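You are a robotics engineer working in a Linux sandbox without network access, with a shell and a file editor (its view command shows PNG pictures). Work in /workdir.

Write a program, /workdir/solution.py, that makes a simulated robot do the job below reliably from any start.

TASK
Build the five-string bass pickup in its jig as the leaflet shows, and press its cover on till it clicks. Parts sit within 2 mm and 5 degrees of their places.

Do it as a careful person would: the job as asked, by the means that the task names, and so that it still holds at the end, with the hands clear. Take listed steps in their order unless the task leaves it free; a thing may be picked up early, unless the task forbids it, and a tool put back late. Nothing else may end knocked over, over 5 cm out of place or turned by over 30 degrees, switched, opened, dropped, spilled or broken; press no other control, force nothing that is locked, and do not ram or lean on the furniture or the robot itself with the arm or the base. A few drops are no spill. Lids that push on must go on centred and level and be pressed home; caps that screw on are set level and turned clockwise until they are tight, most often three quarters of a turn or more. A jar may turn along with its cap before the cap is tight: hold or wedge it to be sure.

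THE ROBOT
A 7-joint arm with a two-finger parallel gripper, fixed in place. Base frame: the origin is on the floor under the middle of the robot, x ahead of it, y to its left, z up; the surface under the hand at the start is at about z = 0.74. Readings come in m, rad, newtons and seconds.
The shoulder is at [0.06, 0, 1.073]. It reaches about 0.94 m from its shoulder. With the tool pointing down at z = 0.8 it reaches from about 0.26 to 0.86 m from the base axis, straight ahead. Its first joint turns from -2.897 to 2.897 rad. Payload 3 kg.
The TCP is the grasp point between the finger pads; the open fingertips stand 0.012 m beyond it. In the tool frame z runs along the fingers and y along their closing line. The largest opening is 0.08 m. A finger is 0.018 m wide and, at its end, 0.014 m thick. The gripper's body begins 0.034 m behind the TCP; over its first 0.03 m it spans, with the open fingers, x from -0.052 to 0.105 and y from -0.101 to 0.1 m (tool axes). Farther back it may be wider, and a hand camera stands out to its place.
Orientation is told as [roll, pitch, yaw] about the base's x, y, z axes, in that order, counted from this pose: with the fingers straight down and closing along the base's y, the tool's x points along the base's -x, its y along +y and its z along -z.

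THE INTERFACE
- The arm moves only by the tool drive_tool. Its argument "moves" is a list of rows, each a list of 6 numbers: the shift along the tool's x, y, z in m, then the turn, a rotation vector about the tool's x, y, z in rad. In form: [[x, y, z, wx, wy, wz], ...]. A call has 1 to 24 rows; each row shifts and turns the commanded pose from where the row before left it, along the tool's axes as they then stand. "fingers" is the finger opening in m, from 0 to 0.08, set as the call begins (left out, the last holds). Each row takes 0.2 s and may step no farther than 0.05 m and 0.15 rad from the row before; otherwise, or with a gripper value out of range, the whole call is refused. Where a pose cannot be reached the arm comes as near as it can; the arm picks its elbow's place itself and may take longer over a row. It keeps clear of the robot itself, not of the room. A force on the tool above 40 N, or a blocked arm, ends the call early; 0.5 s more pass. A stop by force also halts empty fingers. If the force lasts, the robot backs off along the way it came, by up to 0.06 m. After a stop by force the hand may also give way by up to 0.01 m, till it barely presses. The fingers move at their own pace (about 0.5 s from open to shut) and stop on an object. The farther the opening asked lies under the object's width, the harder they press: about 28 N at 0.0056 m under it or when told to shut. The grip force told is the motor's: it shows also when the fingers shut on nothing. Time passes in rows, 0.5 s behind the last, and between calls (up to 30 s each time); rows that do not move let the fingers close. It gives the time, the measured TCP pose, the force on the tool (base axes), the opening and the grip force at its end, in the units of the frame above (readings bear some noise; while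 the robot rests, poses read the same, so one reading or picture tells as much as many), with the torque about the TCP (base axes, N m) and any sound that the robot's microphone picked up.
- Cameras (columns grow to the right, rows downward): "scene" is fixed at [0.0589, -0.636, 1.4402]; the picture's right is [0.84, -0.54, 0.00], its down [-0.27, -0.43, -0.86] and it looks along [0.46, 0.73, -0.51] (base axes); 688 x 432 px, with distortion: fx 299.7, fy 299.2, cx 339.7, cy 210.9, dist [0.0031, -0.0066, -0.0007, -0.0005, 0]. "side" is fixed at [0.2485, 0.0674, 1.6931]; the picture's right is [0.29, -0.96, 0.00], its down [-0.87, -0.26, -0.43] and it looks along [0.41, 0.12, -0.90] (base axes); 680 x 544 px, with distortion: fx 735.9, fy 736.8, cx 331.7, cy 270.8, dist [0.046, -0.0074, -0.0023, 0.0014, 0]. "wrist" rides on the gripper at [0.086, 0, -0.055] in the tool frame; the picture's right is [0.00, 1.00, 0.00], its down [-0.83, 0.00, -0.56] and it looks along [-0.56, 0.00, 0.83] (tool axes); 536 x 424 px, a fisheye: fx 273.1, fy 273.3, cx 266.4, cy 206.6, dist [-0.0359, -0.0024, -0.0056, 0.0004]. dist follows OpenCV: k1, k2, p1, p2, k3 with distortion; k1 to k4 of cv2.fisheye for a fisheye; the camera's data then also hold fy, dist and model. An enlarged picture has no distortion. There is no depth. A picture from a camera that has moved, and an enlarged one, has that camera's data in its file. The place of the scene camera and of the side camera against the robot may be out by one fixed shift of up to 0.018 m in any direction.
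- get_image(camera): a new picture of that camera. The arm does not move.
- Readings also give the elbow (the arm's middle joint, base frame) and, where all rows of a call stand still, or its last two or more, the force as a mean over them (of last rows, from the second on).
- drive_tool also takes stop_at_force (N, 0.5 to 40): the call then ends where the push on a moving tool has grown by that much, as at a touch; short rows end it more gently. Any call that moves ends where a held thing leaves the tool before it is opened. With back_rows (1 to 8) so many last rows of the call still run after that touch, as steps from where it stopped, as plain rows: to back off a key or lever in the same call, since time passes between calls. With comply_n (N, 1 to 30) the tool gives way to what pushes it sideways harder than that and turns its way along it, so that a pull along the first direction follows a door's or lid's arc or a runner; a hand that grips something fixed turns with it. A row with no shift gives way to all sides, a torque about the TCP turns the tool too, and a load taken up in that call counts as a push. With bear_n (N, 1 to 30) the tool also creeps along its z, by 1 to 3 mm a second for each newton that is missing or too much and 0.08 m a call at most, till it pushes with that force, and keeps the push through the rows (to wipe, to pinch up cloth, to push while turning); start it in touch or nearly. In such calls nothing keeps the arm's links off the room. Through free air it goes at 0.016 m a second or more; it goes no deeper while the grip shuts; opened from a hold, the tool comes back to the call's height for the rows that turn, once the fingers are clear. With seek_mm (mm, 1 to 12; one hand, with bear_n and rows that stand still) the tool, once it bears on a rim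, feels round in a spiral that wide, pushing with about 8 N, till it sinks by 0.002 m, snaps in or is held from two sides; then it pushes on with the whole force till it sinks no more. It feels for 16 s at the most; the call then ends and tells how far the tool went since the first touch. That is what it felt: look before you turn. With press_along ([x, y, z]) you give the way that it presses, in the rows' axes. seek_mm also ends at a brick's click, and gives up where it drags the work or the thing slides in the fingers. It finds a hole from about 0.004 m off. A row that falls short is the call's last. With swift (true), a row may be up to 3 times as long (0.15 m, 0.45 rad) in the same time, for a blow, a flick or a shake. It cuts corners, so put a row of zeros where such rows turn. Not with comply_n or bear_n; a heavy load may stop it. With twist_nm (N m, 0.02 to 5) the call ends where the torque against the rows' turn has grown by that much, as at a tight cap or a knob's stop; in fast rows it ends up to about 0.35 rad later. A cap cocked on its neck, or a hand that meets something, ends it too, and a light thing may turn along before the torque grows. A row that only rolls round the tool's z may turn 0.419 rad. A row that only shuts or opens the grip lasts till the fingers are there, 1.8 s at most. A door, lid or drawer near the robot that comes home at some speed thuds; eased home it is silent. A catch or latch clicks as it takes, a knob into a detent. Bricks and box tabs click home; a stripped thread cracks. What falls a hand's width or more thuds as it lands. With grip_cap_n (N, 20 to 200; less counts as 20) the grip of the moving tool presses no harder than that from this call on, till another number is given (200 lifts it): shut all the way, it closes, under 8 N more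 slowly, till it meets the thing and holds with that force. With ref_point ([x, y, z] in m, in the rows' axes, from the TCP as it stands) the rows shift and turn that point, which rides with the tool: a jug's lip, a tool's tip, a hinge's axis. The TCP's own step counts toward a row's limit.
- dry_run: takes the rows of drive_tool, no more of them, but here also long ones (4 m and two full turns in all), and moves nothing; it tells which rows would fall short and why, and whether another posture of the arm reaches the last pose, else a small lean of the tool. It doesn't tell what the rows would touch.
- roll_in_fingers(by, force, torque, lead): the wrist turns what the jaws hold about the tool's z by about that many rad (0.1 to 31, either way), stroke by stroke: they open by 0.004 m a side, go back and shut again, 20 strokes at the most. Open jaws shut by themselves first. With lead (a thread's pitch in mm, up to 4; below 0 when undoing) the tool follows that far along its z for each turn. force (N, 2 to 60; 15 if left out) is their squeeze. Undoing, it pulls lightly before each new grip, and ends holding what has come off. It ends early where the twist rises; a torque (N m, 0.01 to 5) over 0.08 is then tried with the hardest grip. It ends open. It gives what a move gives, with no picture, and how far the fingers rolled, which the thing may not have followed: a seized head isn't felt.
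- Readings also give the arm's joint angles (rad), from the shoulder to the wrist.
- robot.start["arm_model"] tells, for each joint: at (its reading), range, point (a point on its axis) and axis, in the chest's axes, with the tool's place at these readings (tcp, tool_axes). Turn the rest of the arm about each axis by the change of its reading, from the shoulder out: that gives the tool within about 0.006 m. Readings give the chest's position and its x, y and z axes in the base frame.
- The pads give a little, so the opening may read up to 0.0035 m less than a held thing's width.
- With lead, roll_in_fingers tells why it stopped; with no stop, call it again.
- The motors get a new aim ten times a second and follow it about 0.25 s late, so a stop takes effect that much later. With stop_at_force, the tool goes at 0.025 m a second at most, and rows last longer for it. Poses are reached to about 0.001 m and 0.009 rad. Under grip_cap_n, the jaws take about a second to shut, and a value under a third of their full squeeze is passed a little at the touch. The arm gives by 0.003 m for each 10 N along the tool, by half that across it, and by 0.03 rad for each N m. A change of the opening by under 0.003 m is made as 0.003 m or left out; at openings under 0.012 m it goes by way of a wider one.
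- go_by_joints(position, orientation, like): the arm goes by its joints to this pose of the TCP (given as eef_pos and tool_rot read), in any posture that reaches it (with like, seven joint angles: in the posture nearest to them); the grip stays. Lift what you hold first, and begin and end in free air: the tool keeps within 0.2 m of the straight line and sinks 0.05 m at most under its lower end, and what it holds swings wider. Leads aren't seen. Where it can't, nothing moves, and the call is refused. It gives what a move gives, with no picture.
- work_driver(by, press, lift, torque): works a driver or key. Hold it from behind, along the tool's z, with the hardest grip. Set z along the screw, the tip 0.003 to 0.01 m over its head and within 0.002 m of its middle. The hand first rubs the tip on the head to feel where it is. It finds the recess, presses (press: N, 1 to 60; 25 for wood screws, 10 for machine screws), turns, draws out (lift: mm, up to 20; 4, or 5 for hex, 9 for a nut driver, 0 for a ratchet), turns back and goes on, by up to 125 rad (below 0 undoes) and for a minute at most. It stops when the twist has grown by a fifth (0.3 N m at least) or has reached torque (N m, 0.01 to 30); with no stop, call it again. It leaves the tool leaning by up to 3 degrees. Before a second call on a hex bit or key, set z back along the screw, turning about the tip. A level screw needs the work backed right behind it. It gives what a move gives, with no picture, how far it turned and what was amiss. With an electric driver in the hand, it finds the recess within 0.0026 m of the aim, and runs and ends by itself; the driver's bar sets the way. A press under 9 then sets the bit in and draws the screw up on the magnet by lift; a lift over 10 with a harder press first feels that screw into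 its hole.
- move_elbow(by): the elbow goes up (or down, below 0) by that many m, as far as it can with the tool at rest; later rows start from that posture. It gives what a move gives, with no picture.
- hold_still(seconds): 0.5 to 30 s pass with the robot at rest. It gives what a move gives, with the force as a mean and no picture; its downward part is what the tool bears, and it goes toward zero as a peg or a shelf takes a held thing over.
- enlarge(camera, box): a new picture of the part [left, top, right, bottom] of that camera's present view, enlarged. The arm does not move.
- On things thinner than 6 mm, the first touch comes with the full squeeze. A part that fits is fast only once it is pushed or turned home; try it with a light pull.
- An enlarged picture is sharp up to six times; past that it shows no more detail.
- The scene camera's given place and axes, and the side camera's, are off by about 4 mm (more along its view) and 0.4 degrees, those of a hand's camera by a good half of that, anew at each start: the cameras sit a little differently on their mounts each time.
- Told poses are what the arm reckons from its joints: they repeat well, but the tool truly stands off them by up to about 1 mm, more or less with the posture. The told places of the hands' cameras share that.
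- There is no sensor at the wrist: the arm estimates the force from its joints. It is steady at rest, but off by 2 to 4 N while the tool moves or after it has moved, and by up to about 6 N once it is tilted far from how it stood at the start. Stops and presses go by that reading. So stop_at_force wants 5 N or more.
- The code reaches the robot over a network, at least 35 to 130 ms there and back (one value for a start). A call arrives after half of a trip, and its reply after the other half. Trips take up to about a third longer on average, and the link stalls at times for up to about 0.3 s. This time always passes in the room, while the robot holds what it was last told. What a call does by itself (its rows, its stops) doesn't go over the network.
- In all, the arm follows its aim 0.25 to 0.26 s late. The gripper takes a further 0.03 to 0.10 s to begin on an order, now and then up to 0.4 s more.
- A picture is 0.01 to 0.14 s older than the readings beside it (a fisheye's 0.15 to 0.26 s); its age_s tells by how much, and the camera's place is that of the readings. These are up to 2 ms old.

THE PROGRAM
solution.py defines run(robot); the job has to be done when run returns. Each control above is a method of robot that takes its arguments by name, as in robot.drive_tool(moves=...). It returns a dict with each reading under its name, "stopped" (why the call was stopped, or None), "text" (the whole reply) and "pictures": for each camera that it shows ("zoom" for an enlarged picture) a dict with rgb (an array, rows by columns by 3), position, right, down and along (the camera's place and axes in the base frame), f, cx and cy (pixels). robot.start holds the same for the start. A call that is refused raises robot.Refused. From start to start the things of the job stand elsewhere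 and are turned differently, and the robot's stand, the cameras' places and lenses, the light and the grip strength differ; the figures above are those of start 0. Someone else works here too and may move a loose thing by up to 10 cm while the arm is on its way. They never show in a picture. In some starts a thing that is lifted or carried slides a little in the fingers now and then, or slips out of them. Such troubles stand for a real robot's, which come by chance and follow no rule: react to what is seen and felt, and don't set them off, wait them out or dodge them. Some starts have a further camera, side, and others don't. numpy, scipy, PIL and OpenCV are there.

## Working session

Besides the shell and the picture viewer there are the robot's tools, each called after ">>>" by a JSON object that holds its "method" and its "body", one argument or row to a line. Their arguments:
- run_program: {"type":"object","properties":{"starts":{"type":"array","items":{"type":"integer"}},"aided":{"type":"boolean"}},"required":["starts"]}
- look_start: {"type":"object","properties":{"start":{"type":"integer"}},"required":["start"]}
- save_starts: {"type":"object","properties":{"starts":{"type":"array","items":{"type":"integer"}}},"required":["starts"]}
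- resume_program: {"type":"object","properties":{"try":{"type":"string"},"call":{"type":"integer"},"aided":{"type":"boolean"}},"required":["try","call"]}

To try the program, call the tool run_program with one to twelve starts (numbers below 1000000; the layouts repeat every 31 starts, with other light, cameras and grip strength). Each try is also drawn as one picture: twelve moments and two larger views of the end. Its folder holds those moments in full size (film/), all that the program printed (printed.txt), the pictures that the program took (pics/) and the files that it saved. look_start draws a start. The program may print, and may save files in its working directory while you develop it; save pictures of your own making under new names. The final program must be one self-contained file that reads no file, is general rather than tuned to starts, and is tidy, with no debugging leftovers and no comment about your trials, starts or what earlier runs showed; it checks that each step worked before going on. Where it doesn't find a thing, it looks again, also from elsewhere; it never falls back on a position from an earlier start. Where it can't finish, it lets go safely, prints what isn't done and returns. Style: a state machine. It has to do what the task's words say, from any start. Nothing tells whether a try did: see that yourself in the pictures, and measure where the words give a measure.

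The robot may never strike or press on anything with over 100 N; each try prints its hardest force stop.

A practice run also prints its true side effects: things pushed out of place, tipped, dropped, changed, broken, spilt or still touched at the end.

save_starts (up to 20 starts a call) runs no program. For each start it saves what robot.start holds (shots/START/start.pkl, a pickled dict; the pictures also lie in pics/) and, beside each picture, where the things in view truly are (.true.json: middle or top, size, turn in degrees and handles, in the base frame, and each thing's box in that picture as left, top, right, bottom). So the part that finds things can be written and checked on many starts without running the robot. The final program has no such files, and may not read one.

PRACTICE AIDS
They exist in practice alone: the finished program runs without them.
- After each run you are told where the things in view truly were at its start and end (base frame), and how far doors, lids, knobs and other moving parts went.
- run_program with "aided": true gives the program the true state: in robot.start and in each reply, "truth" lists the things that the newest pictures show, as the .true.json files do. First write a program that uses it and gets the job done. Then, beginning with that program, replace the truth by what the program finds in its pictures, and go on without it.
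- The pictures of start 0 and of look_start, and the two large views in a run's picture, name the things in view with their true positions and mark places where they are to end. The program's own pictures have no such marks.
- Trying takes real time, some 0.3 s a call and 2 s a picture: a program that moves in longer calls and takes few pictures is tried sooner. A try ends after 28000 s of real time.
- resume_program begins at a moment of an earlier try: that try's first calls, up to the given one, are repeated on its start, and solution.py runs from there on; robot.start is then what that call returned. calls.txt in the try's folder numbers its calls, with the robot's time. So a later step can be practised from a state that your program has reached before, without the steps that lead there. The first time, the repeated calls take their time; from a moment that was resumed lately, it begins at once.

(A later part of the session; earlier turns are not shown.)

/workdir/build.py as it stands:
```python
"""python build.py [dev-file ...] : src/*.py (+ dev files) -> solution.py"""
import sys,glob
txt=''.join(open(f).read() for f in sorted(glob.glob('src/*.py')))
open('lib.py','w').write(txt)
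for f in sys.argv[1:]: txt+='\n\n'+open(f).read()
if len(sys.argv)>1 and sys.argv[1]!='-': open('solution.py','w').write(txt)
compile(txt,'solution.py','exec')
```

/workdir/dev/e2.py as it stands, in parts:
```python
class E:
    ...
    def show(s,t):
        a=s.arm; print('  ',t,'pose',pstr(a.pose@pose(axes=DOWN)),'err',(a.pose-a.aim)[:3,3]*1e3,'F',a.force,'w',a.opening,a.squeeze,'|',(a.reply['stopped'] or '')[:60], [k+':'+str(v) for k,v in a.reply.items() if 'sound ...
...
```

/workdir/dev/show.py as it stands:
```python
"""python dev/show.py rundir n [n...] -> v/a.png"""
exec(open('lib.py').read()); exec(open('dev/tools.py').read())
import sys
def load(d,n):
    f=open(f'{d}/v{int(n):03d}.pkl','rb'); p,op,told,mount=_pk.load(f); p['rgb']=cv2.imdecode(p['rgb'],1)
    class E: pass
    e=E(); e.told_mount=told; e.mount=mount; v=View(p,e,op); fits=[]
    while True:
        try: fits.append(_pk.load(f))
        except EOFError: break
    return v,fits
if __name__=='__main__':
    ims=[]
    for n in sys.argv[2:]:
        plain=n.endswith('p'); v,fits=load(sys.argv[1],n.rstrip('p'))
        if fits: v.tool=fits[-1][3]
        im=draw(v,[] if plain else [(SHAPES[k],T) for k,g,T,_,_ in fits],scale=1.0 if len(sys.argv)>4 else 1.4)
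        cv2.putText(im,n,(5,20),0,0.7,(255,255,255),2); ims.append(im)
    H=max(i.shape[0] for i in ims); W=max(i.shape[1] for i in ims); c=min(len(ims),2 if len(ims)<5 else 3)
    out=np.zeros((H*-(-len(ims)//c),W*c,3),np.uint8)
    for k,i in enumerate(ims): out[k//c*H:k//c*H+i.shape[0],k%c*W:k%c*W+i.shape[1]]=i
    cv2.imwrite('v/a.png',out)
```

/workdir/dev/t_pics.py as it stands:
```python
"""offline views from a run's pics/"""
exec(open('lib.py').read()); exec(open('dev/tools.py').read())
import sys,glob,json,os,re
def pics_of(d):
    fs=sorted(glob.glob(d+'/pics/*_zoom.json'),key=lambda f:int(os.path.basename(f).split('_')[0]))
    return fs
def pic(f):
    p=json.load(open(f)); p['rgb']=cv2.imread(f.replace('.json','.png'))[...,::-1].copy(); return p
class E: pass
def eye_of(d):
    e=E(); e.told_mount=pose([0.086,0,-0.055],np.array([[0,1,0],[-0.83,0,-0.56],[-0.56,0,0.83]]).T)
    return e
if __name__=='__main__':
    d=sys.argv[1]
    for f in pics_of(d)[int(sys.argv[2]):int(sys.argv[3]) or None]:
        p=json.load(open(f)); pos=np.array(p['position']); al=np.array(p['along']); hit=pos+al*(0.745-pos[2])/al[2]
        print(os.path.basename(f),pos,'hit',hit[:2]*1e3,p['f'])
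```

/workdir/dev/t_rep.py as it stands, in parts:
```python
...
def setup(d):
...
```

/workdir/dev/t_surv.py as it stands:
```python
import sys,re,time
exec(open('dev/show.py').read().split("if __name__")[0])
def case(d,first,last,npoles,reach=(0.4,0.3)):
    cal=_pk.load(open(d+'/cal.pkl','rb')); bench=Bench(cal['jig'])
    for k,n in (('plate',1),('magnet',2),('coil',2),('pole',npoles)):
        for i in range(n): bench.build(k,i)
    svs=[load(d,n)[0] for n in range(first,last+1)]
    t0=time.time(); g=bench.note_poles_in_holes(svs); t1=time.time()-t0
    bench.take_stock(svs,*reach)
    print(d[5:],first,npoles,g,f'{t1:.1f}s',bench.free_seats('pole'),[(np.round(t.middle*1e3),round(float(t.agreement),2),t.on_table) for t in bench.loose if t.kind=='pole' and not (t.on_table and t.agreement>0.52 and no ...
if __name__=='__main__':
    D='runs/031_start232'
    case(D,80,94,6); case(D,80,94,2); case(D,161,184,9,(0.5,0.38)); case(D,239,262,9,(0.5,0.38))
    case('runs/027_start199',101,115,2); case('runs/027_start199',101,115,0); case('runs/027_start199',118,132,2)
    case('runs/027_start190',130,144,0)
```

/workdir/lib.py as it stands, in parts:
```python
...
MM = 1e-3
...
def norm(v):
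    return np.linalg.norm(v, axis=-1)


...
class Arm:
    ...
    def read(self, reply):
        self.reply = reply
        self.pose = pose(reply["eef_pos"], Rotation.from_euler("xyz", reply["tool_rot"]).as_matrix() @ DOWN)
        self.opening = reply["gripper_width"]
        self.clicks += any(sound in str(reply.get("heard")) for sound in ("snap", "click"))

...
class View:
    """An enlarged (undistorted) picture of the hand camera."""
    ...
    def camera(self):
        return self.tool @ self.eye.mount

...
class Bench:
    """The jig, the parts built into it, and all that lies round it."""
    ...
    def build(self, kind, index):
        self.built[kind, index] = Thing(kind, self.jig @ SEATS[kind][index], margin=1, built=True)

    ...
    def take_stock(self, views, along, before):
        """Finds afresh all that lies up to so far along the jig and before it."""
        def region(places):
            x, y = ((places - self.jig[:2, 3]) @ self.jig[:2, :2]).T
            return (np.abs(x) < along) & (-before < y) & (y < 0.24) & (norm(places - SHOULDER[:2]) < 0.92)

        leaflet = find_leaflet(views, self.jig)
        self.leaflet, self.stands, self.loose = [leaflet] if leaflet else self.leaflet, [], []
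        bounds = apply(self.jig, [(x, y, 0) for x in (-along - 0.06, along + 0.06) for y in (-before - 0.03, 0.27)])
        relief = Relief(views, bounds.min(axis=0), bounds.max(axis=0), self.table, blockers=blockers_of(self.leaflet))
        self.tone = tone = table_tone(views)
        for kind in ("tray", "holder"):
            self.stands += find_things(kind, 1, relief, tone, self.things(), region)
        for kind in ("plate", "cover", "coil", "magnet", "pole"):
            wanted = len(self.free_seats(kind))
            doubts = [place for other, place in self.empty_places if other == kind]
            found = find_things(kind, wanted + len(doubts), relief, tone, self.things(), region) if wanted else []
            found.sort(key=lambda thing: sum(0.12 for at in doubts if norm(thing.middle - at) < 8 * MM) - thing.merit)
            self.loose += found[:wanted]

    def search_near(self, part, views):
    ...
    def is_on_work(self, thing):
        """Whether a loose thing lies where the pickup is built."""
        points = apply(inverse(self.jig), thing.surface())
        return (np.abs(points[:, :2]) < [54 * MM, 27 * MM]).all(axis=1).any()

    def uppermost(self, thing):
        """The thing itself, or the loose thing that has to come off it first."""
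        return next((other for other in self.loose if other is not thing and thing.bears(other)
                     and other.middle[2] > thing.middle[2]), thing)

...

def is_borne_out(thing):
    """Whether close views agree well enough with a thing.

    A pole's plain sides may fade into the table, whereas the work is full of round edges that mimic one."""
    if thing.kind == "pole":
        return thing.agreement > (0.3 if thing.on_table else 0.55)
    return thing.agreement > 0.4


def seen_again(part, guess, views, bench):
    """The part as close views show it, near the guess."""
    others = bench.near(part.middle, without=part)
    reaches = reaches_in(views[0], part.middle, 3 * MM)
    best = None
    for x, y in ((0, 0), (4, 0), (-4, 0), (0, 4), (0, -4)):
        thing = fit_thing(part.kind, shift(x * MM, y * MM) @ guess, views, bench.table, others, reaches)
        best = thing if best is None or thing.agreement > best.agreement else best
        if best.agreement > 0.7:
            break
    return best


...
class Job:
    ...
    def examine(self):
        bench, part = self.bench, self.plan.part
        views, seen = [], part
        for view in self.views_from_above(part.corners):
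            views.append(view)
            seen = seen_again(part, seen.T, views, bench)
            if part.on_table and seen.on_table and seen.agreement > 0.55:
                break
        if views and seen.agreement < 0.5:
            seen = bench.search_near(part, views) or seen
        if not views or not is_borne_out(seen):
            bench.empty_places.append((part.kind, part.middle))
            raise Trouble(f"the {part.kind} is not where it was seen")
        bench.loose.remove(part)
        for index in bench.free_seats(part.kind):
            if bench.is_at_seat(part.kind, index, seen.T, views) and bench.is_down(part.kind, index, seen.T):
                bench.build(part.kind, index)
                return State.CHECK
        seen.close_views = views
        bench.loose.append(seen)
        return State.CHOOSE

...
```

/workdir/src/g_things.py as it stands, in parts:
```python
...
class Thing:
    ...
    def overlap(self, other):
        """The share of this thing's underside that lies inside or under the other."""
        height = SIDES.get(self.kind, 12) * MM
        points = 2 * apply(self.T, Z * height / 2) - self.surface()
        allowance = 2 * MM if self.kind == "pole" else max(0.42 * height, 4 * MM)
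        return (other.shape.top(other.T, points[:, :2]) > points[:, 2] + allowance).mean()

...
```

```bash
cd /workdir && python - <<'E'
s=open('src/g_things.py').read()
old='''        allowance = 2 * MM if self.kind == "pole" else max(0.42 * height, 4 * MM)
'''
new='''        allowance = 2 * MM if self.kind == "pole" and other.built else max(0.42 * height, 4 * MM)
'''
assert old in s
open('src/g_things.py','w').write(s.replace(old,new))
E
python build.py; cat dev/ds.py | head -30
cat > dev/t_all.py <<'E'
"""first survey of every traced run against the truth"""
import sys,re,time,glob,json,os
exec(open('dev/show.py').read().split("if __name__")[0])
KIND={'brass baseplate':'plate','bar magnet':'magnet','pickup coil':'coil','steel pole':'pole','pickup cover':'cover'}
def truth(l):
    out=[]
    for f in glob.glob(f'shots/{l}/pics/*.true.json'):
        for t in json.load(open(f))['things']:
            if t['name'] in KIND and not any(k==KIND[t['name']] and norm(c-t['centre'])<0.003 for k,c in out): out.append((KIND[t['name']],np.array(t['centre'])))
    return out
def first_survey(d):
    ns=sorted(int(os.path.basename(f)[1:-4]) for f in glob.glob(d+'/v[0-9]*.pkl')); out=[]
    for n in ns[:45]:
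        v=load(d,n)[0]
        if abs(v.size[0]/v.size[1]-230/198)<0.02 and 480<v.focal<620 and v.camera[2,3]>0.98: out.append((n,v))
        elif len(out)>8: break
        else: out=[]
    return [v for n,v in out]
if __name__=='__main__':
    for d in sys.argv[1:]:
        if not os.path.exists(d+'/cal.pkl'): continue
        l=int(d.split('start')[1])%31; vs=first_survey(d)
        if len(vs)<9: print(d,'no views',len(vs)); continue
        b=Bench(_pk.load(open(d+'/cal.pkl','rb'))['jig']); b.take_stock(vs,0.4,0.3); TR=truth(l)
        ghosts=[(t.kind,np.round(t.middle*1e3).tolist(),round(float(t.agreement),2)) for t in b.loose if not any(k==t.kind and norm(c-t.middle)<0.007 for k,c in TR)]
        missed=[(k,(c*1e3).round().tolist()) for k,c in TR if not any(k==t.kind and norm(c-t.middle)<0.007 for t in b.loose)]
        print(d[5:],'L',l,len(vs),len(TR),len(b.loose),len(b.stands),'GHOST %s'%ghosts if ghosts else '','MISSED %s'%missed if missed else '',flush=True)
E
export OMP_NUM_THREADS=1 OPENBLAS_NUM_THREADS=1
ls -d runs/02[0-9]_* runs/03[0-2]_* > v/dirs.txt; wc -l v/dirs.txt
(python dev/t_all.py $(awk 'NR%2==0' v/dirs.txt) > v/all0.txt 2>&1 &); timeout 560 python dev/t_all.py $(awk 'NR%2==1' v/dirs.txt) > v/all1.txt 2>&1; sleep 10; cat v/all0.txt v/all1.txt | sort -k3 -n
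```

```text
exec(open('lib.py').read()); exec(open('dev/tools.py').read())
import time,glob,sys,os
sys.path.insert(0,'.')
from tr import truth
KIND={'brass baseplate':'plate','bar magnet':'magnet','pickup coil':'coil','steel pole':'pole','pickup cover':'cover'}
def sets():
    out={}
    for d in glob.glob('runs/01[3-6]_start*'):
        if os.path.exists(d+'/views.pkl'): out[int(d.split('start')[1])]=d
    return dict(sorted(out.items()))
69 v/dirs.txtbash:  8766 Killed                     timeout 560 python dev/t_all.py $(awk 'NR%2==1' v/dirs.txt) > v/all1.txt 2>&1
```

```bash
cd /workdir && pkill -f t_all.py; cat v/all0.txt v/all1.txt | sort -k3 -n; free -m; sed -i 's/        l=int(d.split/        _LOG.clear(); l=int(d.split/' dev/t_all.py
```

```text
               total        used        free      shared  buff/cache   available
Mem:            3984         403        3676          13          56        3580
Swap:              0           0           0
```

```bash
cd /workdir && export OMP_NUM_THREADS=1 OPENBLAS_NUM_THREADS=1; ulimit -v 3500000; /usr/bin/time -v timeout 200 python dev/t_all.py runs/032_start237 2>&1 | grep -vE "^\s+(Average|Swaps|Socket|Signals|Page|File|Vol|Invol|Major|Minor)" | tail -20; ls -la v/all*.txt; cat v/all0.txt
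```

```text
bash: line 186: /usr/bin/time: No such file or directory
-rw-r--r-- 1 agent agent 0 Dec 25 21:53 v/all0.txt
-rw-r--r-- 1 agent agent 0 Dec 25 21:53 v/all1.txt
```

```bash
cd /workdir && export OMP_NUM_THREADS=1 OPENBLAS_NUM_THREADS=1; time timeout 200 python dev/t_all.py runs/032_start237 2>&1 | tail -20; head -4 v/dirs.txt; ls runs/020_start102 | head -5; ls -la runs/020_start102/v000.pkl
```

```text
runs/032_start237 no views 0
runs/020_start102
runs/020_start114
runs/020_start118
runs/020_start120
cal.pkl
calls.txt
film
film.png
log.txt
-rw-r--r-- 1 agent agent 119991 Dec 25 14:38 runs/020_start102/v000.pkl
real	0m1.159s
user	0m0.679s
sys	0m0.246s
```

```bash
cd /workdir && python - <<'E'
exec(open('dev/show.py').read().split("if __name__")[0])
for d in ('runs/032_start237','runs/020_start102'):
  for n in (0,1,2,7,8,9,10,20,22,23,24):
    v=load(d,n)[0]; print(n,v.size,v.focal,v.camera[2,3])
E
```

```text
0 [536 536] 367.5 1.1438
1 [536 536] 367.5 1.1441
2 [536 536] 591.0 0.8941
7 [536 536] 651.9 0.9536
8 [536 536] 549.7 1.0666700866992997
9 [536 536] 549.7 1.0673888972173864
10 [536 536] 549.7 1.0672976539474097
20 [536 536] 549.7 1.0481886048085034
22 [536 536] 549.7 1.0479849184332628
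23 [536 536] 797.7 0.9521903077290569
24 [536 536] 774.1 0.9517887787752808
0 [536 536] 367.5 1.1442
1 [536 536] 590.0 0.8937
2 [536 536] 669.0 0.9418
7 [536 536] 549.7 1.06604556716796
8 [536 536] 549.7 1.0671526474493578
9 [536 536] 549.7 1.0662528000085219
10 [536 536] 549.7 1.065037277072034
20 [536 536] 549.7 1.0468433160634247
22 [536 536] 824.8 0.9365428776308373
23 [536 536] 535.1 0.8330816834078282
24 [536 536] 408.3 0.8442862538237237
```

```bash
cd /workdir && python - <<'E'
s=open('dev/t_all.py').read()
s=s.replace("if abs(v.size[0]/v.size[1]-230/198)<0.02 and 480<v.focal<620 and v.camera[2,3]>0.98: out.append((n,v))","if v.camera[2,3]>0.99 and v.focal>480 and (not out or abs(v.focal-out[0][1].focal)<0.2): out.append((n,v))")
open('dev/t_all.py','w').write(s)
E
export OMP_NUM_THREADS=1 OPENBLAS_NUM_THREADS=1
(python dev/t_all.py $(awk 'NR%2==0' v/dirs.txt) > v/all0.txt 2>&1 &); timeout 560 python dev/t_all.py $(awk 'NR%2==1' v/dirs.txt) > v/all1.txt 2>&1; sleep 10; cat v/all0.txt v/all1.txt | sort -k3 -n
```

```text
029_start217 L 0 15 16 16 2  
020_start94 L 1 14 16 16 2  
029_start218 L 1 14 16 16 2  
020_start95 L 2 10 16 16 2 GHOST [('coil', [320.0, 650.0, 758.0], 0.61)] MISSED [('coil', [316.0, 829.0, 761.0])]
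029_start219 L 2 10 16 16 2 GHOST [('coil', [344.0, 627.0, 760.0], 0.63)] MISSED [('coil', [316.0, 829.0, 761.0])]
026_start189 L 3 15 16 16 2  
029_start220 L 3 15 16 16 2  
027_start190 L 4 14 16 16 2  
026_start191 L 5 14 16 16 2  
029_start222 L 5 14 16 16 2  
026_start192 L 6 10 16 15 2 GHOST [('pole', [551.0, 329.0, 745.0], 0.43), ('pole', [656.0, 170.0, 760.0], 0.46)] MISSED [('pole', [825.0, 232.0, 748.0]), ('pole', [801.0, 183.0, 748.0]), ('cover', [846.0, -38.0, 750.0])]
026_start193 L 7 14 16 16 2  
027_start193 L 7 14 16 16 2  
027_start194 L 8 15 16 15 2  MISSED [('magnet', [372.0, 716.0, 751.0])]
020_start102 L 9 15 16 16 2  
021_start133 L 9 15 16 16 2  
023_start133 L 9 15 16 16 2  
026_start196 L 10 14 16 16 2  
026_start197 L 11 15 16 16 2  
027_start197 L 11 15 16 16 2  
021_start136 L 12 15 16 16 2  
023_start136 L 12 15 16 16 2  
027_start199 L 13 10 16 15 2  MISSED [('cover', [527.0, 619.0, 750.0])]
021_start138 L 14 14 16 16 2  
023_start169 L 14 14 16 16 2  
026_start201 L 15 15 16 16 2  
021_start140 L 16 14 16 16 2  
026_start203 L 17 14 16 16 2  
026_start204 L 18 14 16 16 2  
023_start174 L 19 15 16 16 2  
027_start206 L 20 15 16 16 2  
020_start114 L 21 15 16 16 2  
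023_start176 L 21 15 16 16 2  
028_start208 L 22 14 16 16 2  
028_start209 L 23 14 16 16 2  
028_start210 L 24 10 16 15 2  MISSED [('cover', [853.0, -27.0, 750.0])]
020_start118 L 25 15 16 16 2  
021_start149 L 25 15 16 16 2  
023_start180 L 25 15 16 16 2  
028_start212 L 26 15 16 16 2  
020_start120 L 27 14 16 16 2  
021_start151 L 27 14 16 16 2  
028_start214 L 28 10 16 16 2 GHOST [('pole', [103.0, 612.0, 745.0], 0.43)] MISSED [('pole', [596.0, 580.0, 748.0])]
028_start215 L 29 14 16 16 2  
029_start216 L 30 15 16 16 2  
```

```bash
cd /workdir && pkill -f t_all.py; sed -i 's/v.camera\[2,3\]>0.99 and v.focal>480/v.camera[2,3]>(0.9 if out else 1.0) and v.focal>480/' dev/t_all.py
export OMP_NUM_THREADS=1 OPENBLAS_NUM_THREADS=1
cat v/all0.txt v/all1.txt | awk '$4!=10{print "runs/"$1}' > v/done.txt; grep -v -x -f v/done.txt v/dirs.txt > v/rest.txt; wc -l v/rest.txt
(python dev/t_all.py $(awk 'NR%2==0' v/rest.txt) > v/all2.txt 2>&1 &); timeout 560 python dev/t_all.py $(awk 'NR%2==1' v/rest.txt) > v/all3.txt 2>&1; sleep 15; cat v/all2.txt v/all3.txt | sort -k3 -n
```

```text
28 v/rest.txt
020_start95 L 2 15 16 16 2  
029_start219 L 2 15 16 16 2  
026_start192 L 6 15 16 16 2  
030_start223 L 6 15 16 16 2  
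030_start225 L 8 15 16 16 2  
030_start226 L 9 15 16 16 2  
030_start227 L 10 15 16 16 2  
031_start228 L 11 15 16 16 2  
031_start229 L 12 15 16 16 2  
027_start199 L 13 15 16 16 2  
031_start230 L 13 15 16 16 2  
031_start231 L 14 15 16 16 2  
031_start232 L 15 15 16 16 2  
032_start232 L 15 15 16 16 2  
031_start233 L 16 15 16 16 2  
032_start234 L 17 15 16 16 2  
032_start235 L 18 15 16 16 2  
032_start236 L 19 15 16 16 2  
032_start237 L 20 15 16 16 2  
032_start238 L 21 15 16 16 2  
028_start210 L 24 15 16 16 2  
028_start214 L 28 15 16 16 2  
```

```bash
cd /workdir && export OMP_NUM_THREADS=1 OPENBLAS_NUM_THREADS=1; (python dev/t_surv.py > v/s.txt 2>&1 &); python dev/t_rep.py runs/033_start242 0 -1 -2 -3 -8 | grep -E "survey|pole"; python dev/t_rep.py runs/033_start244 0 -1 -2| grep -E "survey|pole"; sleep 20; cat v/s.txt
```

```text
survey 0
    pole [ 538.58 -350.16  757.19] 0.78 False 
    pole [ 442.75 -172.82  749.65] 0.63 True 
    pole [ 688.07 -155.67  749.65] 0.63 True 
    pole [ 642.84 -490.61  749.65] 0.62 True 
    pole [ 696.75 -286.84  749.65] 0.62 True 
    pole [ 447.16 -336.07  749.65] 0.61 True 
    pole [ 397.11 -153.43  749.65] 0.60 True 
    pole [ 479.95 -130.97  749.65] 0.58 True 
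    pole [ 519.22 -264.45  749.65] 0.58 True 
    pole [554.81 -94.51 749.65] 0.58 True 
survey -1
    pole [ 538.26 -350.42  755.89] 0.77 False 
survey -2
    pole [ 538.4  -350.2   755.95] 0.77 False 
survey -3
    pole [ 538.33 -350.26  756.28] 0.78 False 
survey -8
    pole [ 538.29 -350.54  756.01] 0.74 False 
survey 0
    pole [ 422.03 -315.84  748.94] 0.65 True 
    pole [ 491.85 -299.21  748.94] 0.61 True 
    pole [ 645.   -371.9   748.94] 0.59 True 
    pole [ 685.46 -167.12  748.94] 0.59 True 
    pole [ 668.19 -419.79  748.94] 0.58 True 
    pole [ 504.84 -194.31  748.94] 0.58 True 
    pole [ 663.47 -271.82  748.94] 0.58 True 
    pole [ 667.24 -520.58  748.94] 0.58 True 
    pole [ 601.52 -410.73  756.54] 0.72 False 
    pole [ 463.08 -370.97  748.94] 0.57 True 
survey -1
    pole [ 601.44 -410.83  756.53] 0.74 False 
survey -2
    pole [ 601.42 -410.91  756.36] 0.73 False 
031_start232 80 6 False 0.7s [6, 7, 8, 9] [] 4
031_start232 80 2 True 1.0s [6, 7, 8, 9] [] 4
031_start232 161 9 False 0.4s [9] [] 1
031_start232 239 9 False 0.4s [9] [] 1
027_start199 101 2 False 1.3s [2, 3, 4, 5, 6, 7, 8, 9] [(array([390., 426., 745.]), 0.6, True)] 8
027_start199 101 0 True 1.4s [2, 3, 4, 5, 6, 7, 8, 9] [(array([390., 426., 745.]), 0.6, True)] 8
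```

```bash
cd /workdir && for d in 020_start118 020_start120 021_start149 021_start151 023_start180; do echo $d; grep -B2 -A8 -E "seen pole.*False" runs/$d/log.txt | grep -E "seen|==|TROUBLE|fit pole" | head -12; done; cat v/s.txt | tail -2
```

```text
020_start118
== examine call750 t1256 pole
      seen pole v225 [-0.62  0.95  2.38] 0.84 False tilt 0.1
      seen pole v226 [-0.36  0.46  0.66] 0.68 False tilt 0.4
== choose call758 t1269 pole
== pick call758 t1269 pole
      fit pole v[227] [-0.55 -0.25  0.33] [-0.31 -0.37  0.  ] 0.62
      fit pole v[225, 226, 227] [ 0.51  0.23 -0.53] [0.2  0.48 0.  ] 0.62
020_start120
021_start149
021_start151
== examine call418 t670 pole
      seen pole v87 [-0.48  0.8   2.33] 0.85 False tilt 0.1
      seen pole v88 [-0.16  0.31  0.78] 0.53 False tilt 0.1
== choose call426 t684 pole
== pick call426 t684 pole
      fit pole v[89] [-0.82  0.07  0.6 ] [ 0.21 -0.58 -0.  ] 0.66
      fit pole v[87, 88, 89] [ 0.28  0.13 -0.32] [ 0.21  0.22 -0.  ] 0.55
023_start180
== examine call524 t861 pole
      seen pole v134 [-0.23  1.04  1.83] 0.84 False tilt 0.1
      seen pole v135 [0.12 0.64 0.69] 0.70 False tilt 0.4
== choose call532 t874 pole
== pick call532 t874 pole
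      fit pole v[136] [0.02 0.05 0.12] [ 0.41 -0.4  -0.  ] 0.73
      fit pole v[134, 135, 136] [-0.02 -0.05 -0.08] [-0.35  0.4  -0.  ] 0.70
027_start199 101 0 True 1.4s [2, 3, 4, 5, 6, 7, 8, 9] [(array([390., 426., 745.]), 0.6, True)] 8
027_start199 118 2 False 0.3s [2, 3, 4, 5, 6, 7, 8, 9] [(array([390., 426., 745.]), 0.55, True)] 8
```

```bash
cd /workdir && python - <<'E'
s=open('src/i_bench.py').read()
old=s[s.index('def is_borne_out(thing):'):s.index('def seen_again(')]
s=s.replace(old,'')
old='''    def uppermost(self, thing):'''
new='''    def is_borne_out(self, thing):
        """Whether close views agree well enough with a thing.

        A pole's plain sides may fade into the table, whereas the work is full of round edges that mimic one."""
        if thing.kind == "pole":
            return thing.agreement > (0.55 if self.is_on_work(thing) else 0.3 if thing.on_table else 0.4)
        return thing.agreement > 0.4

    def uppermost(self, thing):'''
s=s.replace(old,new)
old='''            found.sort(key=lambda thing: sum(0.12 for at in doubts if norm(thing.middle - at) < 8 * MM) - thing.merit)
            self.loose += found[:wanted]
'''
new='''            self.loose += sorted(found, key=lambda thing: self.doubt_of(thing, doubts) - thing.merit)[:wanted]

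    def doubt_of(self, thing, places):
        """What is taken off a thing's merit for the places near it at which a close look showed nothing."""
        reach = (100 if self.is_on_work(thing) else 8) * MM
        return sum(0.12 for place in places if norm(thing.middle - place) < reach)
'''
assert old in s
s=s.replace(old,new)
open('src/i_bench.py','w').write(s)
s=open('src/j_job.py').read()
s=s.replace("not is_borne_out(seen)","not bench.is_borne_out(seen)")
open('src/j_job.py','w').write(s)
E
grep -n "is_borne_out\|doubt_of" src/*.py dev/*.py; awk 'length>120' src/*.py; python build.py && cp lib.py solution.py; python - <<'E'
exec(open('dev/t_rep.py').read().split("if __name__=='__main__':\n    d=sys.argv[1]; e,jig")[0])
d='runs/033_start242'; e,jig,groups=setup(d)
views=[View(pic(f),e,0.08) for f in groups[-1]]
b=Bench(jig)
for kind,n in dict(plate=1,magnet=2,coil=2,pole=8).items():
    for i in range(n): b.build(kind,i)
b.empty_places=[('pole',np.array([0.58,-0.207,0.797]))]
b.take_stock(views,0.4,0.3)
for t in b.loose: print(t.kind,t.middle*1e3,round(t.agreement,2),b.is_on_work(t),b.is_borne_out(t))
E
```

```text
src/i_bench.py:63:            self.loose += sorted(found, key=lambda thing: self.doubt_of(thing, doubts) - thing.merit)[:wanted]
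src/i_bench.py:65:    def doubt_of(self, thing, places):
src/i_bench.py:110:    def is_borne_out(self, thing):
src/j_job.py:169:        if not views or not bench.is_borne_out(seen):
cover [ 709.91 -387.74  751.65] 0.77 False True
pole [ 538.26 -350.42  755.89] 0.77 False True
pole [ 580.07 -174.48  799.07] 0.59 True True
```

>>> {"method": "run_program", "body": {
  "starts": [273,275,245,246,247,248],
  "aided": false
}}

```text
start 273: the program ran to its end; ended at 3122 s after 1643 calls; force stops 0; side effects: none; picture: runs/034_start273/film.png
truly, at the start (base frame, m): brass baseplate middle [0.624, 0.053, 0.757], turned 0.0 degrees; bar magnet middle [0.778, -0.024, 0.746], turned 94.0 degrees; pickup coil middle [0.685, -0.064, 0.746], turned -169.0 degrees; bar magnet middle [0.544, -0.188, 0.755], turned -139.0 degrees; pickup coil middle [0.683, -0.228, 0.754], turned -32.0 degrees; steel pole middle [0.52, -0.263, 0.748], turned -70.0 degrees; steel pole middle [0.644, -0.489, 0.748], turned 144.0 degrees; steel pole middle [0.398, -0.153, 0.748], turned 5.0 degrees; steel pole middle [0.539, -0.349, 0.756], turned 22.0 degrees; steel pole middle [0.448, -0.335, 0.748], turned 136.0 degrees; steel pole middle [0.443, -0.172, 0.748], turned 102.0 degrees; steel pole middle [0.48, -0.13, 0.748], turned 114.0 degrees; steel pole middle [0.697, -0.285, 0.748], turned 114.0 degrees; steel pole middle [0.688, -0.154, 0.748], turned -90.0 degrees; steel pole middle [0.555, -0.093, 0.748], turned 19.0 degrees; pickup cover middle [0.711, -0.386, 0.75], turned 88.0 degrees
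truly, at the end (base frame, m): brass baseplate middle [0.599, -0.19, 0.77], turned 90.0 degrees; bar magnet middle [0.492, 0.095, 0.746], turned 60.0 degrees; pickup coil middle [0.685, -0.064, 0.746], turned -169.0 degrees; bar magnet middle [0.61, -0.19, 0.767], turned -90.0 degrees; pickup coil middle [0.683, -0.228, 0.754], turned -32.0 degrees; steel pole middle [0.52, -0.263, 0.748], turned -70.0 degrees; steel pole middle [0.644, -0.489, 0.748], turned 144.0 degrees; steel pole middle [0.398, -0.153, 0.748], turned 5.0 degrees; steel pole middle [0.539, -0.349, 0.756], turned 22.0 degrees; steel pole middle [0.448, -0.335, 0.748], turned 136.0 degrees; steel pole middle [0.443, -0.172, 0.748], turned 102.0 degrees; steel pole middle [0.48, -0.13, 0.748], turned 114.0 degrees; steel pole middle [0.697, -0.285, 0.748], turned 114.0 degrees; steel pole middle [0.688, -0.154, 0.748], turned -90.0 degrees; steel pole middle [0.555, -0.093, 0.748], turned 19.0 degrees; pickup cover middle [0.711, -0.386, 0.75], turned 88.0 degrees
Not done: 1 x magnet not fitted, 2 x coil not fitted, 10 x pole not fitted, 1 x cover not fitted, the cover has not clicked
Last trouble: too many steps

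start 275: the program ran to its end; ended at 1201 s after 710 calls; force stops 0; side effects: none; picture: runs/034_start275/film.png
truly, at the start (base frame, m): brass baseplate middle [0.61, 0.038, 0.748], turned -3.0 degrees; bar magnet middle [0.548, -0.118, 0.752], turned -150.0 degrees; pickup coil middle [0.75, -0.069, 0.761], turned 106.0 degrees; bar magnet middle [0.54, -0.248, 0.754], turned -31.0 degrees; pickup coil middle [0.577, -0.063, 0.756], turned 179.0 degrees; steel pole middle [0.668, -0.42, 0.748], turned -128.0 degrees; steel pole middle [0.663, -0.272, 0.748], turned 4.0 degrees; steel pole middle [0.667, -0.521, 0.748], turned 31.0 degrees; steel pole middle [0.686, -0.167, 0.748], turned 97.0 degrees; steel pole middle [0.463, -0.371, 0.748], turned 111.0 degrees; steel pole middle [0.505, -0.194, 0.748], turned -125.0 degrees; steel pole middle [0.601, -0.411, 0.756], turned -129.0 degrees; steel pole middle [0.422, -0.316, 0.748], turned -169.0 degrees; steel pole middle [0.492, -0.299, 0.748], turned 24.0 degrees; steel pole middle [0.645, -0.372, 0.748], turned 152.0 degrees; pickup cover middle [0.733, -0.273, 0.75], turned 87.0 degrees
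truly, at the end (base frame, m): brass baseplate middle [0.598, -0.24, 0.77], turned 90.0 degrees; bar magnet middle [0.587, -0.24, 0.767], turned -90.0 degrees; pickup coil middle [0.61, -0.24, 0.776], turned 90.0 degrees; bar magnet middle [0.61, -0.24, 0.767], turned 90.0 degrees; pickup coil middle [0.587, -0.24, 0.776], turned -90.0 degrees; steel pole middle [0.586, -0.257, 0.778], turned -98.0 degrees; steel pole middle [0.61, -0.205, 0.778], turned 19.0 degrees; steel pole middle [0.587, -0.275, 0.778], turned 46.0 degrees; steel pole middle [0.61, -0.24, 0.778], turned 127.0 degrees; steel pole middle [0.587, -0.223, 0.778], turned 156.0 degrees; steel pole middle [0.61, -0.223, 0.778], turned -81.0 degrees; steel pole middle [0.587, -0.205, 0.778], turned -113.0 degrees; steel pole middle [0.587, -0.24, 0.778], turned -124.0 degrees; steel pole middle [0.61, -0.258, 0.778], turned 69.0 degrees; steel pole middle [0.61, -0.275, 0.778], turned -148.0 degrees; pickup cover middle [0.598, -0.24, 0.774], turned 90.0 degrees
The pickup is built and its cover has clicked home.

start 245: the program ran to its end; ended at 991 s after 588 calls; force stops 1, the hardest at 40 N; side effects: none; picture: runs/034_start245/film.png
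truly, at the start (base frame, m): brass baseplate middle [0.271, 0.536, 0.755], turned 142.0 degrees; bar magnet middle [0.134, 0.617, 0.743], turned -170.0 degrees; pickup coil middle [0.534, 0.572, 0.746], turned -138.0 degrees; bar magnet middle [0.488, 0.497, 0.743], turned 101.0 degrees; pickup coil middle [0.484, 0.596, 0.746], turned 48.0 degrees; steel pole middle [0.378, 0.644, 0.748], turned 50.0 degrees; steel pole middle [0.425, 0.668, 0.748], turned 165.0 degrees; steel pole middle [0.608, 0.267, 0.748], turned 51.0 degrees; steel pole middle [0.424, 0.361, 0.748], turned -99.0 degrees; steel pole middle [0.596, 0.58, 0.748], turned -146.0 degrees; steel pole middle [0.314, 0.422, 0.748], turned 84.0 degrees; steel pole middle [0.528, 0.512, 0.748], turned -102.0 degrees; steel pole middle [0.342, 0.468, 0.748], turned -173.0 degrees; steel pole middle [0.263, 0.375, 0.748], turned -85.0 degrees; steel pole middle [0.615, 0.352, 0.748], turned -16.0 degrees; pickup cover middle [0.633, 0.453, 0.75], turned 99.0 degrees
truly, at the end (base frame, m): brass baseplate middle [0.381, 0.536, 0.77], turned 135.0 degrees; bar magnet middle [0.373, 0.528, 0.767], turned 135.0 degrees; pickup coil middle [0.373, 0.528, 0.776], turned -45.0 degrees; bar magnet middle [0.39, 0.545, 0.767], turned 135.0 degrees; pickup coil middle [0.389, 0.544, 0.776], turned 135.0 degrees; steel pole middle [0.377, 0.557, 0.778], turned 50.0 degrees; steel pole middle [0.401, 0.532, 0.778], turned 165.0 degrees; steel pole middle [0.397, 0.503, 0.778], turned 66.0 degrees; steel pole middle [0.348, 0.553, 0.778], turned -99.0 degrees; steel pole middle [0.373, 0.528, 0.778], turned -126.0 degrees; steel pole middle [0.39, 0.544, 0.778], turned 84.0 degrees; steel pole middle [0.414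, 0.519, 0.778], turned -88.0 degrees; steel pole middle [0.365, 0.569, 0.778], turned -158.0 degrees; steel pole middle [0.36, 0.54, 0.778], turned -101.0 degrees; steel pole middle [0.385, 0.515, 0.778], turned -1.0 degrees; pickup cover middle [0.381, 0.536, 0.774], turned 135.0 degrees
The pickup is built and its cover has clicked home.

start 246: the program ran to its end; ended at 963 s after 584 calls; force stops 0; side effects: none; picture: runs/034_start246/film.png
truly, at the start (base frame, m): brass baseplate middle [0.255, 0.555, 0.756], turned -90.0 degrees; bar magnet middle [-0.144, 0.595, 0.752], turned 118.0 degrees; pickup coil middle [0.112, 0.773, 0.746], turned 102.0 degrees; bar magnet middle [0.164, 0.521, 0.743], turned 108.0 degrees; pickup coil middle [-0.186, 0.74, 0.746], turned -119.0 degrees; steel pole middle [0.109, 0.519, 0.748], turned 156.0 degrees; steel pole middle [0.158, 0.724, 0.748], turned 66.0 degrees; steel pole middle [0.212, 0.783, 0.748], turned -15.0 degrees; steel pole middle [0.181, 0.591, 0.748], turned 67.0 degrees; steel pole middle [0.19, 0.737, 0.748], turned -73.0 degrees; steel pole middle [0.022, 0.669, 0.748], turned -107.0 degrees; steel pole middle [-0.029, 0.569, 0.748], turned 163.0 degrees; steel pole middle [0.293, 0.701, 0.748], turned 164.0 degrees; steel pole middle [0.22, 0.712, 0.748], turned -137.0 degrees; steel pole middle [0.11, 0.558, 0.748], turned -135.0 degrees; pickup cover middle [0.479, 0.683, 0.75], turned 71.0 degrees
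truly, at the end (base frame, m): brass baseplate middle [0.14, 0.648, 0.77], turned 0.0 degrees; bar magnet middle [0.141, 0.637, 0.767], turned -180.0 degrees; pickup coil middle [0.141, 0.66, 0.776], turned -180.0 degrees; bar magnet middle [0.141, 0.66, 0.767], turned -180.0 degrees; pickup coil middle [0.141, 0.637, 0.776], turned 180.0 degrees; steel pole middle [0.123, 0.637, 0.778], turned 155.0 degrees; steel pole middle [0.123, 0.66, 0.778], turned 97.0 degrees; steel pole middle [0.141, 0.637, 0.778], turned 0.0 degrees; steel pole middle [0.106, 0.66, 0.778], turned 111.0 degrees; steel pole middle [0.176, 0.66, 0.778], turned -58.0 degrees; steel pole middle [0.106, 0.637, 0.778], turned -122.0 degrees; steel pole middle [0.176, 0.637, 0.778], turned 148.0 degrees; steel pole middle [0.158, 0.637, 0.778], turned 178.0 degrees; steel pole middle [0.158, 0.66, 0.778], turned -91.0 degrees; steel pole middle [0.141, 0.66, 0.778], turned -104.0 degrees; pickup cover middle [0.14, 0.648, 0.774], turned -180.0 degrees
The pickup is built and its cover has clicked home.

start 247: the program ran to its end; ended at 1193 s after 691 calls; force stops 0; side effects: none; picture: runs/034_start247/film.png
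truly, at the start (base frame, m): brass baseplate middle [0.155, 0.682, 0.756], turned -33.0 degrees; bar magnet middle [0.089, 0.571, 0.743], turned -79.0 degrees; pickup coil middle [-0.056, 0.596, 0.76], turned 33.0 degrees; bar magnet middle [0.113, 0.495, 0.743], turned -20.0 degrees; pickup coil middle [-0.016, 0.532, 0.761], turned 172.0 degrees; steel pole middle [0.168, 0.442, 0.748], turned 126.0 degrees; steel pole middle [0.285, 0.687, 0.748], turned 176.0 degrees; steel pole middle [0.326, 0.724, 0.748], turned -133.0 degrees; steel pole middle [0.388, 0.462, 0.748], turned 80.0 degrees; steel pole middle [0.5, 0.527, 0.748], turned 160.0 degrees; steel pole middle [0.25, 0.44, 0.748], turned 77.0 degrees; steel pole middle [0.321, 0.469, 0.748], turned -174.0 degrees; steel pole middle [0.381, 0.764, 0.748], turned -22.0 degrees; steel pole middle [0.386, 0.67, 0.748], turned -133.0 degrees; steel pole middle [0.285, 0.655, 0.748], turned -179.0 degrees; pickup cover middle [0.515, 0.676, 0.75], turned -166.0 degrees
truly, at the end (base frame, m): brass baseplate middle [0.19, 0.598, 0.77], turned 0.0 degrees; bar magnet middle [0.189, 0.61, 0.767], turned 0.0 degrees; pickup coil middle [0.19, 0.587, 0.776], turned 0.0 degrees; bar magnet middle [0.19, 0.587, 0.767], turned 0.0 degrees; pickup coil middle [0.19, 0.61, 0.776], turned -180.0 degrees; steel pole middle [0.19, 0.61, 0.778], turned 171.0 degrees; steel pole middle [0.172, 0.61, 0.778], turned -157.0 degrees; steel pole middle [0.155, 0.587, 0.778], turned -134.0 degrees; steel pole middle [0.19, 0.587, 0.778], turned 108.0 degrees; steel pole middle [0.225, 0.587, 0.778], turned -75.0 degrees; steel pole middle [0.208, 0.61, 0.778], turned 122.0 degrees; steel pole middle [0.225, 0.61, 0.778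], turned -128.0 degrees; steel pole middle [0.208, 0.587, 0.778], turned 37.0 degrees; steel pole middle [0.172, 0.587, 0.778], turned -103.0 degrees; steel pole middle [0.155, 0.61, 0.778], turned -133.0 degrees; pickup cover middle [0.19, 0.598, 0.774], turned 180.0 degrees
The pickup is built and its cover has clicked home.

start 248: the program ran to its end; ended at 1234 s after 731 calls; force stops 0; side effects: none; picture: runs/034_start248/film.png
truly, at the start (base frame, m): brass baseplate middle [0.736, 0.428, 0.748], turned -11.0 degrees; bar magnet middle [0.535, 0.255, 0.743], turned 5.0 degrees; pickup coil middle [0.7, 0.083, 0.746], turned 46.0 degrees; bar magnet middle [0.515, 0.42, 0.756], turned 104.0 degrees; pickup coil middle [0.717, 0.233, 0.746], turned -118.0 degrees; steel pole middle [0.644, -0.03, 0.748], turned -106.0 degrees; steel pole middle [0.491, 0.173, 0.748], turned 35.0 degrees; steel pole middle [0.663, 0.26, 0.748], turned 84.0 degrees; steel pole middle [0.778, 0.135, 0.748], turned 90.0 degrees; steel pole middle [0.762, -0.066, 0.748], turned 155.0 degrees; steel pole middle [0.646, -0.124, 0.748], turned 119.0 degrees; steel pole middle [0.775, -0.098, 0.748], turned 48.0 degrees; steel pole middle [0.653, 0.005, 0.748], turned 134.0 degrees; steel pole middle [0.468, -0.053, 0.748], turned -169.0 degrees; steel pole middle [0.637, -0.081, 0.748], turned -170.0 degrees; pickup cover middle [0.49, 0.096, 0.75], turned -87.0 degrees
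truly, at the end (base frame, m): brass baseplate middle [0.598, 0.16, 0.77], turned -90.0 degrees; bar magnet middle [0.61, 0.16, 0.767], turned 90.0 degrees; pickup coil middle [0.61, 0.16, 0.776], turned 90.0 degrees; bar magnet middle [0.587, 0.16, 0.767], turned 90.0 degrees; pickup coil middle [0.587, 0.16, 0.776], turned -90.0 degrees; steel pole middle [0.61, 0.125, 0.778], turned -93.0 degrees; steel pole middle [0.61, 0.177, 0.778], turned 32.0 degrees; steel pole middle [0.61, 0.195, 0.778], turned 69.0 degrees; steel pole middle [0.61, 0.142, 0.778], turned 148.0 degrees; steel pole middle [0.587, 0.16, 0.778], turned 146.0 degrees; steel pole middle [0.587, 0.142, 0.778], turned 145.0 degrees; steel pole middle [0.587, 0.125, 0.778], turned 62.0 degrees; steel pole middle [0.61, 0.16, 0.778], turned 166.0 degrees; steel pole middle [0.587, 0.177, 0.778], turned -167.0 degrees; steel pole middle [0.587, 0.195, 0.778], turned -154.0 degrees; pickup cover middle [0.598, 0.16, 0.774], turned -90.0 degrees
The pickup is built and its cover has clicked home.
```

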